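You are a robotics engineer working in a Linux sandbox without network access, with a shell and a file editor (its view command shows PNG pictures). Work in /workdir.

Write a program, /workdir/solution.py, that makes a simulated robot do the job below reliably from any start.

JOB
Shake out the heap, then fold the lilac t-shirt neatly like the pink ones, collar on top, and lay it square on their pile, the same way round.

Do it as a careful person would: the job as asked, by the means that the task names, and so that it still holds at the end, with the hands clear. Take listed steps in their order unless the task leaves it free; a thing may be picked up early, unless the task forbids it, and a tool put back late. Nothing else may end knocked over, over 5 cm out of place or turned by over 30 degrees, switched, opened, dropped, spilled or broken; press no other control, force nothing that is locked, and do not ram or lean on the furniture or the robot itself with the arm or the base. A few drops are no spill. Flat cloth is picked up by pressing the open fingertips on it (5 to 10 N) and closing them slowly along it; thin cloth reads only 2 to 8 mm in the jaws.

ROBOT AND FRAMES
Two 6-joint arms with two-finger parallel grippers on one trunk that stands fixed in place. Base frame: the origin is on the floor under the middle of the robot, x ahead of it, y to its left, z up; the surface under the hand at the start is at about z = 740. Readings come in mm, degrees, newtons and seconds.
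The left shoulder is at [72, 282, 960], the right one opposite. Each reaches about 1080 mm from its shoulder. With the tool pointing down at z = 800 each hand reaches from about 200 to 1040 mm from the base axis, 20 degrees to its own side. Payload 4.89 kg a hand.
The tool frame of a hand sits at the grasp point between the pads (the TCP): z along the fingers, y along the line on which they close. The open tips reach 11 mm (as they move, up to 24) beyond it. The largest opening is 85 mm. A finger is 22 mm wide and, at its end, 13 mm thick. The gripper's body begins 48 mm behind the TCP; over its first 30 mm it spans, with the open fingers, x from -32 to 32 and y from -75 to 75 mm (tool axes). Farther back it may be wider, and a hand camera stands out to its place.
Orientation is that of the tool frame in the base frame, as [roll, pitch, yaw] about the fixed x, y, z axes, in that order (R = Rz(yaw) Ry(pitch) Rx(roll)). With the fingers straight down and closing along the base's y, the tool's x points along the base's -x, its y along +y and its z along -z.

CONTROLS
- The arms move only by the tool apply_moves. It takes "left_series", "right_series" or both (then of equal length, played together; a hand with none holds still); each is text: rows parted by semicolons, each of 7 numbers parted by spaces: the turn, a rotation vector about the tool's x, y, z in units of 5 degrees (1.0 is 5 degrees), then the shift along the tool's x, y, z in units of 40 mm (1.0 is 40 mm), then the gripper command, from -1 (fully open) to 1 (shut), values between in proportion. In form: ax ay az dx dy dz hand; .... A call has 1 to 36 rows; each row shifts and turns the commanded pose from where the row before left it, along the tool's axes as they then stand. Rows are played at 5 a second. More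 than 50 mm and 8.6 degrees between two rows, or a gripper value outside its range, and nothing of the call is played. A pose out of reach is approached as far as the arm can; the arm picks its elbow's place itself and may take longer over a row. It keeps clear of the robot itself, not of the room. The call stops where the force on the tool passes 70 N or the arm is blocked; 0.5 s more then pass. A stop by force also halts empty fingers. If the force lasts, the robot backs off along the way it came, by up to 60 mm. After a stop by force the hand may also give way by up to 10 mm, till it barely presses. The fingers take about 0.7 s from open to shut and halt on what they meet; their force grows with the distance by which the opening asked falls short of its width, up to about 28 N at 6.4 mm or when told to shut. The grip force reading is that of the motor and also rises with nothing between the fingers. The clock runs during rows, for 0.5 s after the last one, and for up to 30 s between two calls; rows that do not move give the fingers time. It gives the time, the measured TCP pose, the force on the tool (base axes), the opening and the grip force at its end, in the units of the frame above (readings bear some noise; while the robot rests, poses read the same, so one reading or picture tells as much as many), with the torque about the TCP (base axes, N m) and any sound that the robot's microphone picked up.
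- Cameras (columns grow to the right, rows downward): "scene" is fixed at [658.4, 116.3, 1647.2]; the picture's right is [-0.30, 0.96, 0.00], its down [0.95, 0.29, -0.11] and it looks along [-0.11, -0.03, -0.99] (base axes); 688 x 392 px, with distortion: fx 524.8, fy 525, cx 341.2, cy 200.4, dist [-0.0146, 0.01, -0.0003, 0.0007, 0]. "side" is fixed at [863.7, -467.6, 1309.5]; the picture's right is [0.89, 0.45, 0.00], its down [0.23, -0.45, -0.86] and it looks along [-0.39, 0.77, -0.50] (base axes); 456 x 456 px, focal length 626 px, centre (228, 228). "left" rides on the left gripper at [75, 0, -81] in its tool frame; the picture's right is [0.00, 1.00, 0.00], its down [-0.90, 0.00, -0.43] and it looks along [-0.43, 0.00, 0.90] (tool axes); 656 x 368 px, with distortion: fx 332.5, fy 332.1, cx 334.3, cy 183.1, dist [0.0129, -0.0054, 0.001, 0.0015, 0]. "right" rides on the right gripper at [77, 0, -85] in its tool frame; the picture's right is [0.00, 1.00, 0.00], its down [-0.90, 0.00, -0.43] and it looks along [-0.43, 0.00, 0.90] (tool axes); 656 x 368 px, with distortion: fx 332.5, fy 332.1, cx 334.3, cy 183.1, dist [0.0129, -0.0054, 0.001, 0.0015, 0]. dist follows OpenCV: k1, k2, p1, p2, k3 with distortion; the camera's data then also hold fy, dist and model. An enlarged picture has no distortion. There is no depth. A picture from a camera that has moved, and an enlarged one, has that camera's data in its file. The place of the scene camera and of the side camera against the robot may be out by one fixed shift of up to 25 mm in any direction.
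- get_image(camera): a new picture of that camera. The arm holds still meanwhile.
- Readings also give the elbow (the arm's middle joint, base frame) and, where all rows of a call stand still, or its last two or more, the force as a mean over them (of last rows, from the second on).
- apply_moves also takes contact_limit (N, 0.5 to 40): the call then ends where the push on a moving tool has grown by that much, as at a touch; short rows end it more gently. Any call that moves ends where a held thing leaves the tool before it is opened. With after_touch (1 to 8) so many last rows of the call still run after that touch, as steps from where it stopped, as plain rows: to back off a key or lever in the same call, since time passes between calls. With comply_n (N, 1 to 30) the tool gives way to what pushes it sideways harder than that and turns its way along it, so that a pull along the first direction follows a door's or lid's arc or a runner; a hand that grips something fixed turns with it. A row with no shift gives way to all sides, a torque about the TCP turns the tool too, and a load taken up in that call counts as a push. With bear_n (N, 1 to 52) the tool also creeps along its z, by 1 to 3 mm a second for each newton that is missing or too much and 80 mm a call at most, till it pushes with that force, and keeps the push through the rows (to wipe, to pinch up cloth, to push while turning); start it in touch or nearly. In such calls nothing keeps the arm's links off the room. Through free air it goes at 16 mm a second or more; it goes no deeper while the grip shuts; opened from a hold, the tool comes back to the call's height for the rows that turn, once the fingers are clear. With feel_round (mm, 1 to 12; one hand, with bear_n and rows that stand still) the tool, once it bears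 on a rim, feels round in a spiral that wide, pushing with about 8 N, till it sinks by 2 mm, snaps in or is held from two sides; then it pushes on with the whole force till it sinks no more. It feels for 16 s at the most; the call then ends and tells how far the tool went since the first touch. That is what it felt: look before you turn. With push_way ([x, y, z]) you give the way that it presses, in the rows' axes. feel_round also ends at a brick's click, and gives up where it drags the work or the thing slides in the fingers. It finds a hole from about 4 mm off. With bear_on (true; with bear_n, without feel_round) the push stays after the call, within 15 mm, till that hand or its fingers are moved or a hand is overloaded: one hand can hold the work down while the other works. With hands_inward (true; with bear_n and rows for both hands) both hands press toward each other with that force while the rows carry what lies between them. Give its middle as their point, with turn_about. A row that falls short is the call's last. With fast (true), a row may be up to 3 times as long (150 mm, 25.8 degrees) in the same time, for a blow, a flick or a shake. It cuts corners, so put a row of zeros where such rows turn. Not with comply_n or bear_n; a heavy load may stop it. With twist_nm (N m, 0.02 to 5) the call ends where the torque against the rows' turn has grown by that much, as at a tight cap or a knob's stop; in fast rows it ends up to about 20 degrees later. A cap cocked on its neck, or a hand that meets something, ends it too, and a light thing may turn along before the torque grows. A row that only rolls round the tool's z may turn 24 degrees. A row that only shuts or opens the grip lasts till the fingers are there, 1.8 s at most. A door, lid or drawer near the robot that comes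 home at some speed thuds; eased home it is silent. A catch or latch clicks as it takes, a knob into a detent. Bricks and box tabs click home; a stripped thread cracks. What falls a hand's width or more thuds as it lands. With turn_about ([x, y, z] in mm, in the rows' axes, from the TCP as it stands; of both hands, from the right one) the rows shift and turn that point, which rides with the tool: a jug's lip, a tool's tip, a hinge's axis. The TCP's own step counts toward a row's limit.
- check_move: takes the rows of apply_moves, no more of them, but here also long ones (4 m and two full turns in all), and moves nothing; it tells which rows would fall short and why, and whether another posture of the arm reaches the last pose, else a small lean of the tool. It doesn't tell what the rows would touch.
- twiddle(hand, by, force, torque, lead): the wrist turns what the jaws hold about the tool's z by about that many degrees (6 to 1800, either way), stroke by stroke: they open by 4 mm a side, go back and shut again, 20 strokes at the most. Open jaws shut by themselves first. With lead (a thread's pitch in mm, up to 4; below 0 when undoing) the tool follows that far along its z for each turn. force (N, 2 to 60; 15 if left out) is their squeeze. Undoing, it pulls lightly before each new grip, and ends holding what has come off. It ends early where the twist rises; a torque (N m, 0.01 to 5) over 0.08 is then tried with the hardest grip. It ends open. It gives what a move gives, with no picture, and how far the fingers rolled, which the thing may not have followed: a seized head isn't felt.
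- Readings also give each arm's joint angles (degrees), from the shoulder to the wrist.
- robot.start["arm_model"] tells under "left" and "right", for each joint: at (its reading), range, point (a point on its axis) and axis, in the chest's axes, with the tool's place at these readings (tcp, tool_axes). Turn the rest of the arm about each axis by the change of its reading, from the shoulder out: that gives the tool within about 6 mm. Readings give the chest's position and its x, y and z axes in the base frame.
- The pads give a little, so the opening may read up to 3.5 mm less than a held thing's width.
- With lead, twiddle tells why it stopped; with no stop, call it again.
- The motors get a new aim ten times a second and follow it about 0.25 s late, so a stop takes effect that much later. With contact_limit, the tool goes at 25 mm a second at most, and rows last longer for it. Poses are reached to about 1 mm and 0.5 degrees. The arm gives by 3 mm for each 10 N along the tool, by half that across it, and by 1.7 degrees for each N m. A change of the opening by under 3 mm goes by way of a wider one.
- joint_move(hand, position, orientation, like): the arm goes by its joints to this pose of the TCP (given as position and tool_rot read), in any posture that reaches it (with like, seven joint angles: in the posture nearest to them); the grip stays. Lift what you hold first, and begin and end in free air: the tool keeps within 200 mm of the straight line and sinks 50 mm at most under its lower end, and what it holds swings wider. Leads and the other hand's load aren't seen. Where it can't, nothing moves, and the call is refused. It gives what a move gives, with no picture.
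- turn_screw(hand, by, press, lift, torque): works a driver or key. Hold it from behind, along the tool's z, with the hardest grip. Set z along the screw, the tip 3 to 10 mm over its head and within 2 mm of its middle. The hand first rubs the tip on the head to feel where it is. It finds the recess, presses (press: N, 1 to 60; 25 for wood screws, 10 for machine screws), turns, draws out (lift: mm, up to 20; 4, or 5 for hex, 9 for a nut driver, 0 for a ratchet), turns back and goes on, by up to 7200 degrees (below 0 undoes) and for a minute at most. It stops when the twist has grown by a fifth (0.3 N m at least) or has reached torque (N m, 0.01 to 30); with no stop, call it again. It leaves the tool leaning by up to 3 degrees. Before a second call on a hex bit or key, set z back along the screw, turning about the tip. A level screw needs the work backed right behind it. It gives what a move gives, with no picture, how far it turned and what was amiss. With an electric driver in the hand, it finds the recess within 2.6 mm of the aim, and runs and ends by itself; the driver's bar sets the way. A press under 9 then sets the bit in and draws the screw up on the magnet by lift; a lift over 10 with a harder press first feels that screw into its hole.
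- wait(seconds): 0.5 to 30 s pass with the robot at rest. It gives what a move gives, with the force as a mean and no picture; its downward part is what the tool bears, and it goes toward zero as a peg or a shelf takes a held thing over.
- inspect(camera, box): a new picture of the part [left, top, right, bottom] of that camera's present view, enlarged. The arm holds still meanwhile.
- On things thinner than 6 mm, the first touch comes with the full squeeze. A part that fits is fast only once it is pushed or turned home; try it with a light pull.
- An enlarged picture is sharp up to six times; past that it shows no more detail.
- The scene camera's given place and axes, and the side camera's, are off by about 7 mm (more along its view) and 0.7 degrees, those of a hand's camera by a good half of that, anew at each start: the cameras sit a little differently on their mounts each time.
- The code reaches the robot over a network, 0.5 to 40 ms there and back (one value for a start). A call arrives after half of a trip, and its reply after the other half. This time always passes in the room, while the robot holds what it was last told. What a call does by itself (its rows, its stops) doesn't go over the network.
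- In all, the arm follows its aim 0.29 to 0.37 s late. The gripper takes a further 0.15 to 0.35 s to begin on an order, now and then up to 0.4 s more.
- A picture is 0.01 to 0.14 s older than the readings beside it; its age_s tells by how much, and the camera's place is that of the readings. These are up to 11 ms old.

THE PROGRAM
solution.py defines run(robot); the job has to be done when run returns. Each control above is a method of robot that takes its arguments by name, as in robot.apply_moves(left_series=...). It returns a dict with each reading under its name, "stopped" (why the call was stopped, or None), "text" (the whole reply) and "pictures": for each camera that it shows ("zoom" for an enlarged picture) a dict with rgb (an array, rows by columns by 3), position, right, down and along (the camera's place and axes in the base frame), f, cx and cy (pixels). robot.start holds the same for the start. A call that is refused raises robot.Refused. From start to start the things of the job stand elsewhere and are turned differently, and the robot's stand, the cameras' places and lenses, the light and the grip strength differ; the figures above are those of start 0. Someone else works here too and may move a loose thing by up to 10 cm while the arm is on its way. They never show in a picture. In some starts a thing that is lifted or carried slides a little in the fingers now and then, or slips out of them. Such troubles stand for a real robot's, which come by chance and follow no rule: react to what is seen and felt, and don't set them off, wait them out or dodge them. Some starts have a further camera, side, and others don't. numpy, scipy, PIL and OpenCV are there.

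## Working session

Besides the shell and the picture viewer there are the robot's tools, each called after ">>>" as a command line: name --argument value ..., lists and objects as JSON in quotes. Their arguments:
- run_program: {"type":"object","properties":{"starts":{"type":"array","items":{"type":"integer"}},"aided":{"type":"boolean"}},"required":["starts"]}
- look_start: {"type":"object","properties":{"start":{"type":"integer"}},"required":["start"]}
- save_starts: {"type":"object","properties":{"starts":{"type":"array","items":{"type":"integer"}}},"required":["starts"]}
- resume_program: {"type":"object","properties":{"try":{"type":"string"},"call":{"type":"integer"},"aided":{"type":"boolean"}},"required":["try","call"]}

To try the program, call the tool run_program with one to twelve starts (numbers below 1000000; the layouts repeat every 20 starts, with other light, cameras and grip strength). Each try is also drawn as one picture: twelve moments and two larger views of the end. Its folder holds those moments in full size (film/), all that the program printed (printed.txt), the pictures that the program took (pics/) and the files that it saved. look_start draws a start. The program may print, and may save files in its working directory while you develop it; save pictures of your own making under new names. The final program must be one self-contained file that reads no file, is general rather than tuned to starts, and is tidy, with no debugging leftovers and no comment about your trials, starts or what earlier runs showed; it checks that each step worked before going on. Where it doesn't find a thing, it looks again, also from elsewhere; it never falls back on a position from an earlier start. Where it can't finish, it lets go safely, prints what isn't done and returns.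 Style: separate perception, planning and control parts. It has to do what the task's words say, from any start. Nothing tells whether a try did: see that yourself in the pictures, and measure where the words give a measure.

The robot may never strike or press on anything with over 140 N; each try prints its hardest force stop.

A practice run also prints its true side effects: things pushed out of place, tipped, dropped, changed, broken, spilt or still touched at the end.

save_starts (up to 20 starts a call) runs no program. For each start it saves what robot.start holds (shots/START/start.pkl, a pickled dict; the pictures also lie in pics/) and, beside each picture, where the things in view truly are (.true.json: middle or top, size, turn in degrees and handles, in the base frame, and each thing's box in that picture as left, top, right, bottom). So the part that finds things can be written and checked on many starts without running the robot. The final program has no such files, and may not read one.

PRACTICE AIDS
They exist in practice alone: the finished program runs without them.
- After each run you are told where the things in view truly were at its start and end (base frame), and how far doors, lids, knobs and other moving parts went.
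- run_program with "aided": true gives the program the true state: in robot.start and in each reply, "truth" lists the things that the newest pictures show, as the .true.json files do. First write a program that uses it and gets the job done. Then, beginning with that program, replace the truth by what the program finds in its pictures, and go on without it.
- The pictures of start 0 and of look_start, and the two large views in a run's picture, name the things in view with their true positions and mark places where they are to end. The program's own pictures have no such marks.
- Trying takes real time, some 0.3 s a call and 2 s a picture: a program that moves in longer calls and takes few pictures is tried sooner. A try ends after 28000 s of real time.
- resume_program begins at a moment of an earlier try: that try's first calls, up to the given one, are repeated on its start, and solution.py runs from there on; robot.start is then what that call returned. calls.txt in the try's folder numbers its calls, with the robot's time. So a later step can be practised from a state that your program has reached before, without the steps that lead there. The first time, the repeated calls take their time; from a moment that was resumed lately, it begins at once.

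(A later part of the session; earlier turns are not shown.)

View /workdir/tmp/ends024.png

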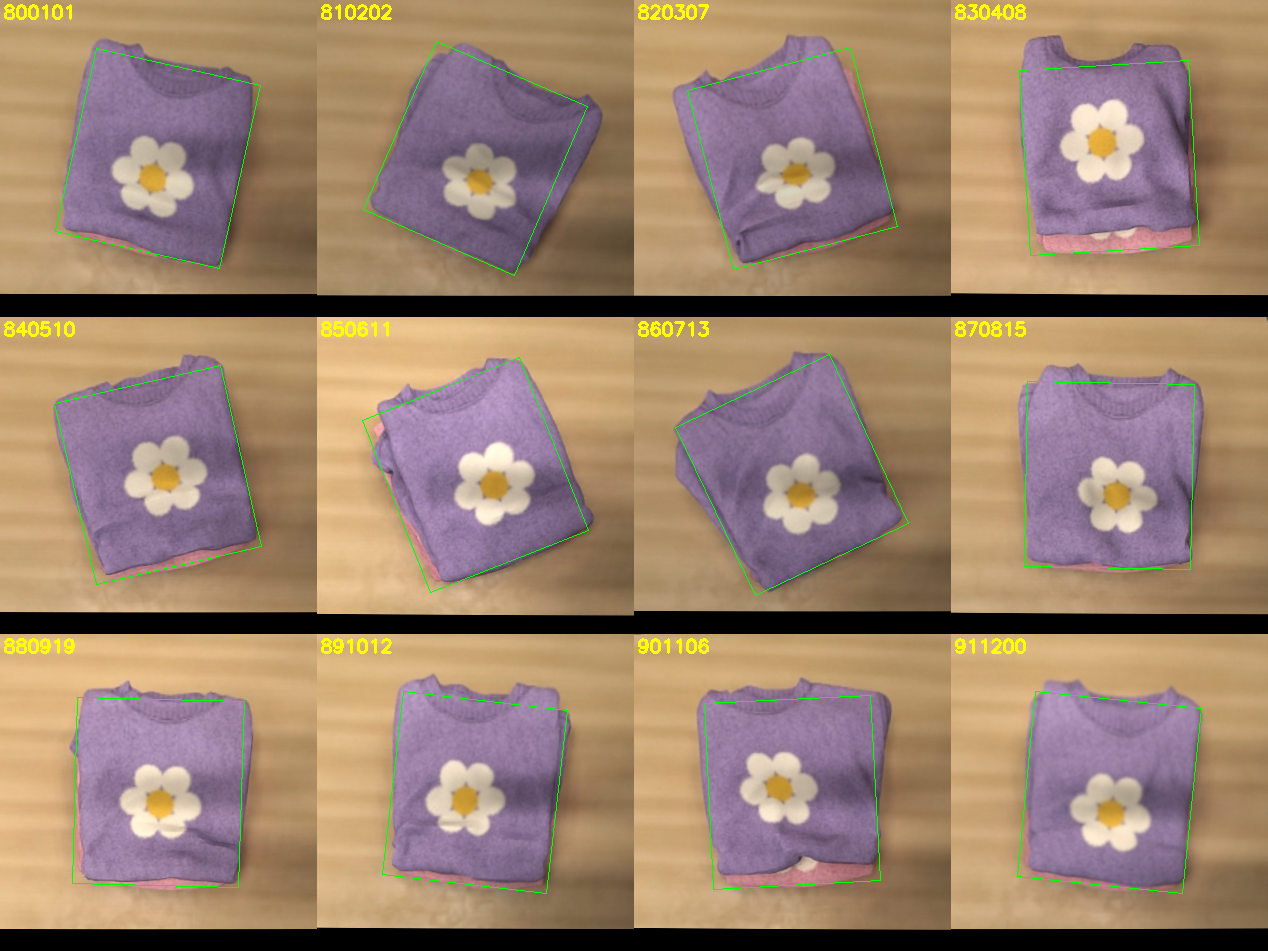

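View /workdir/tmp/seq.png

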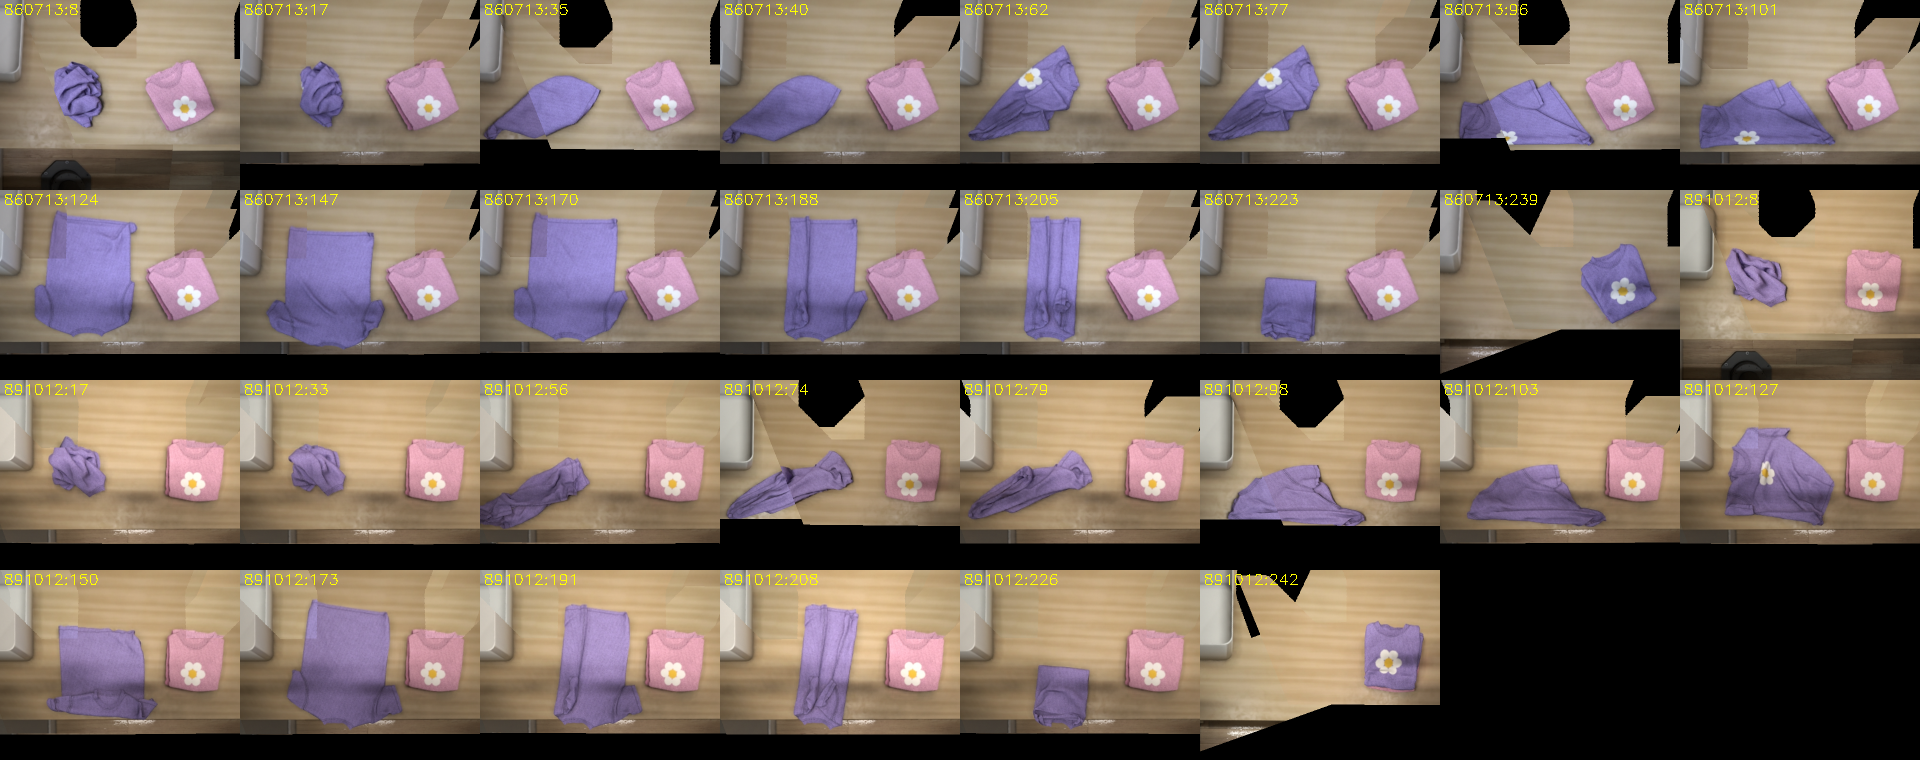

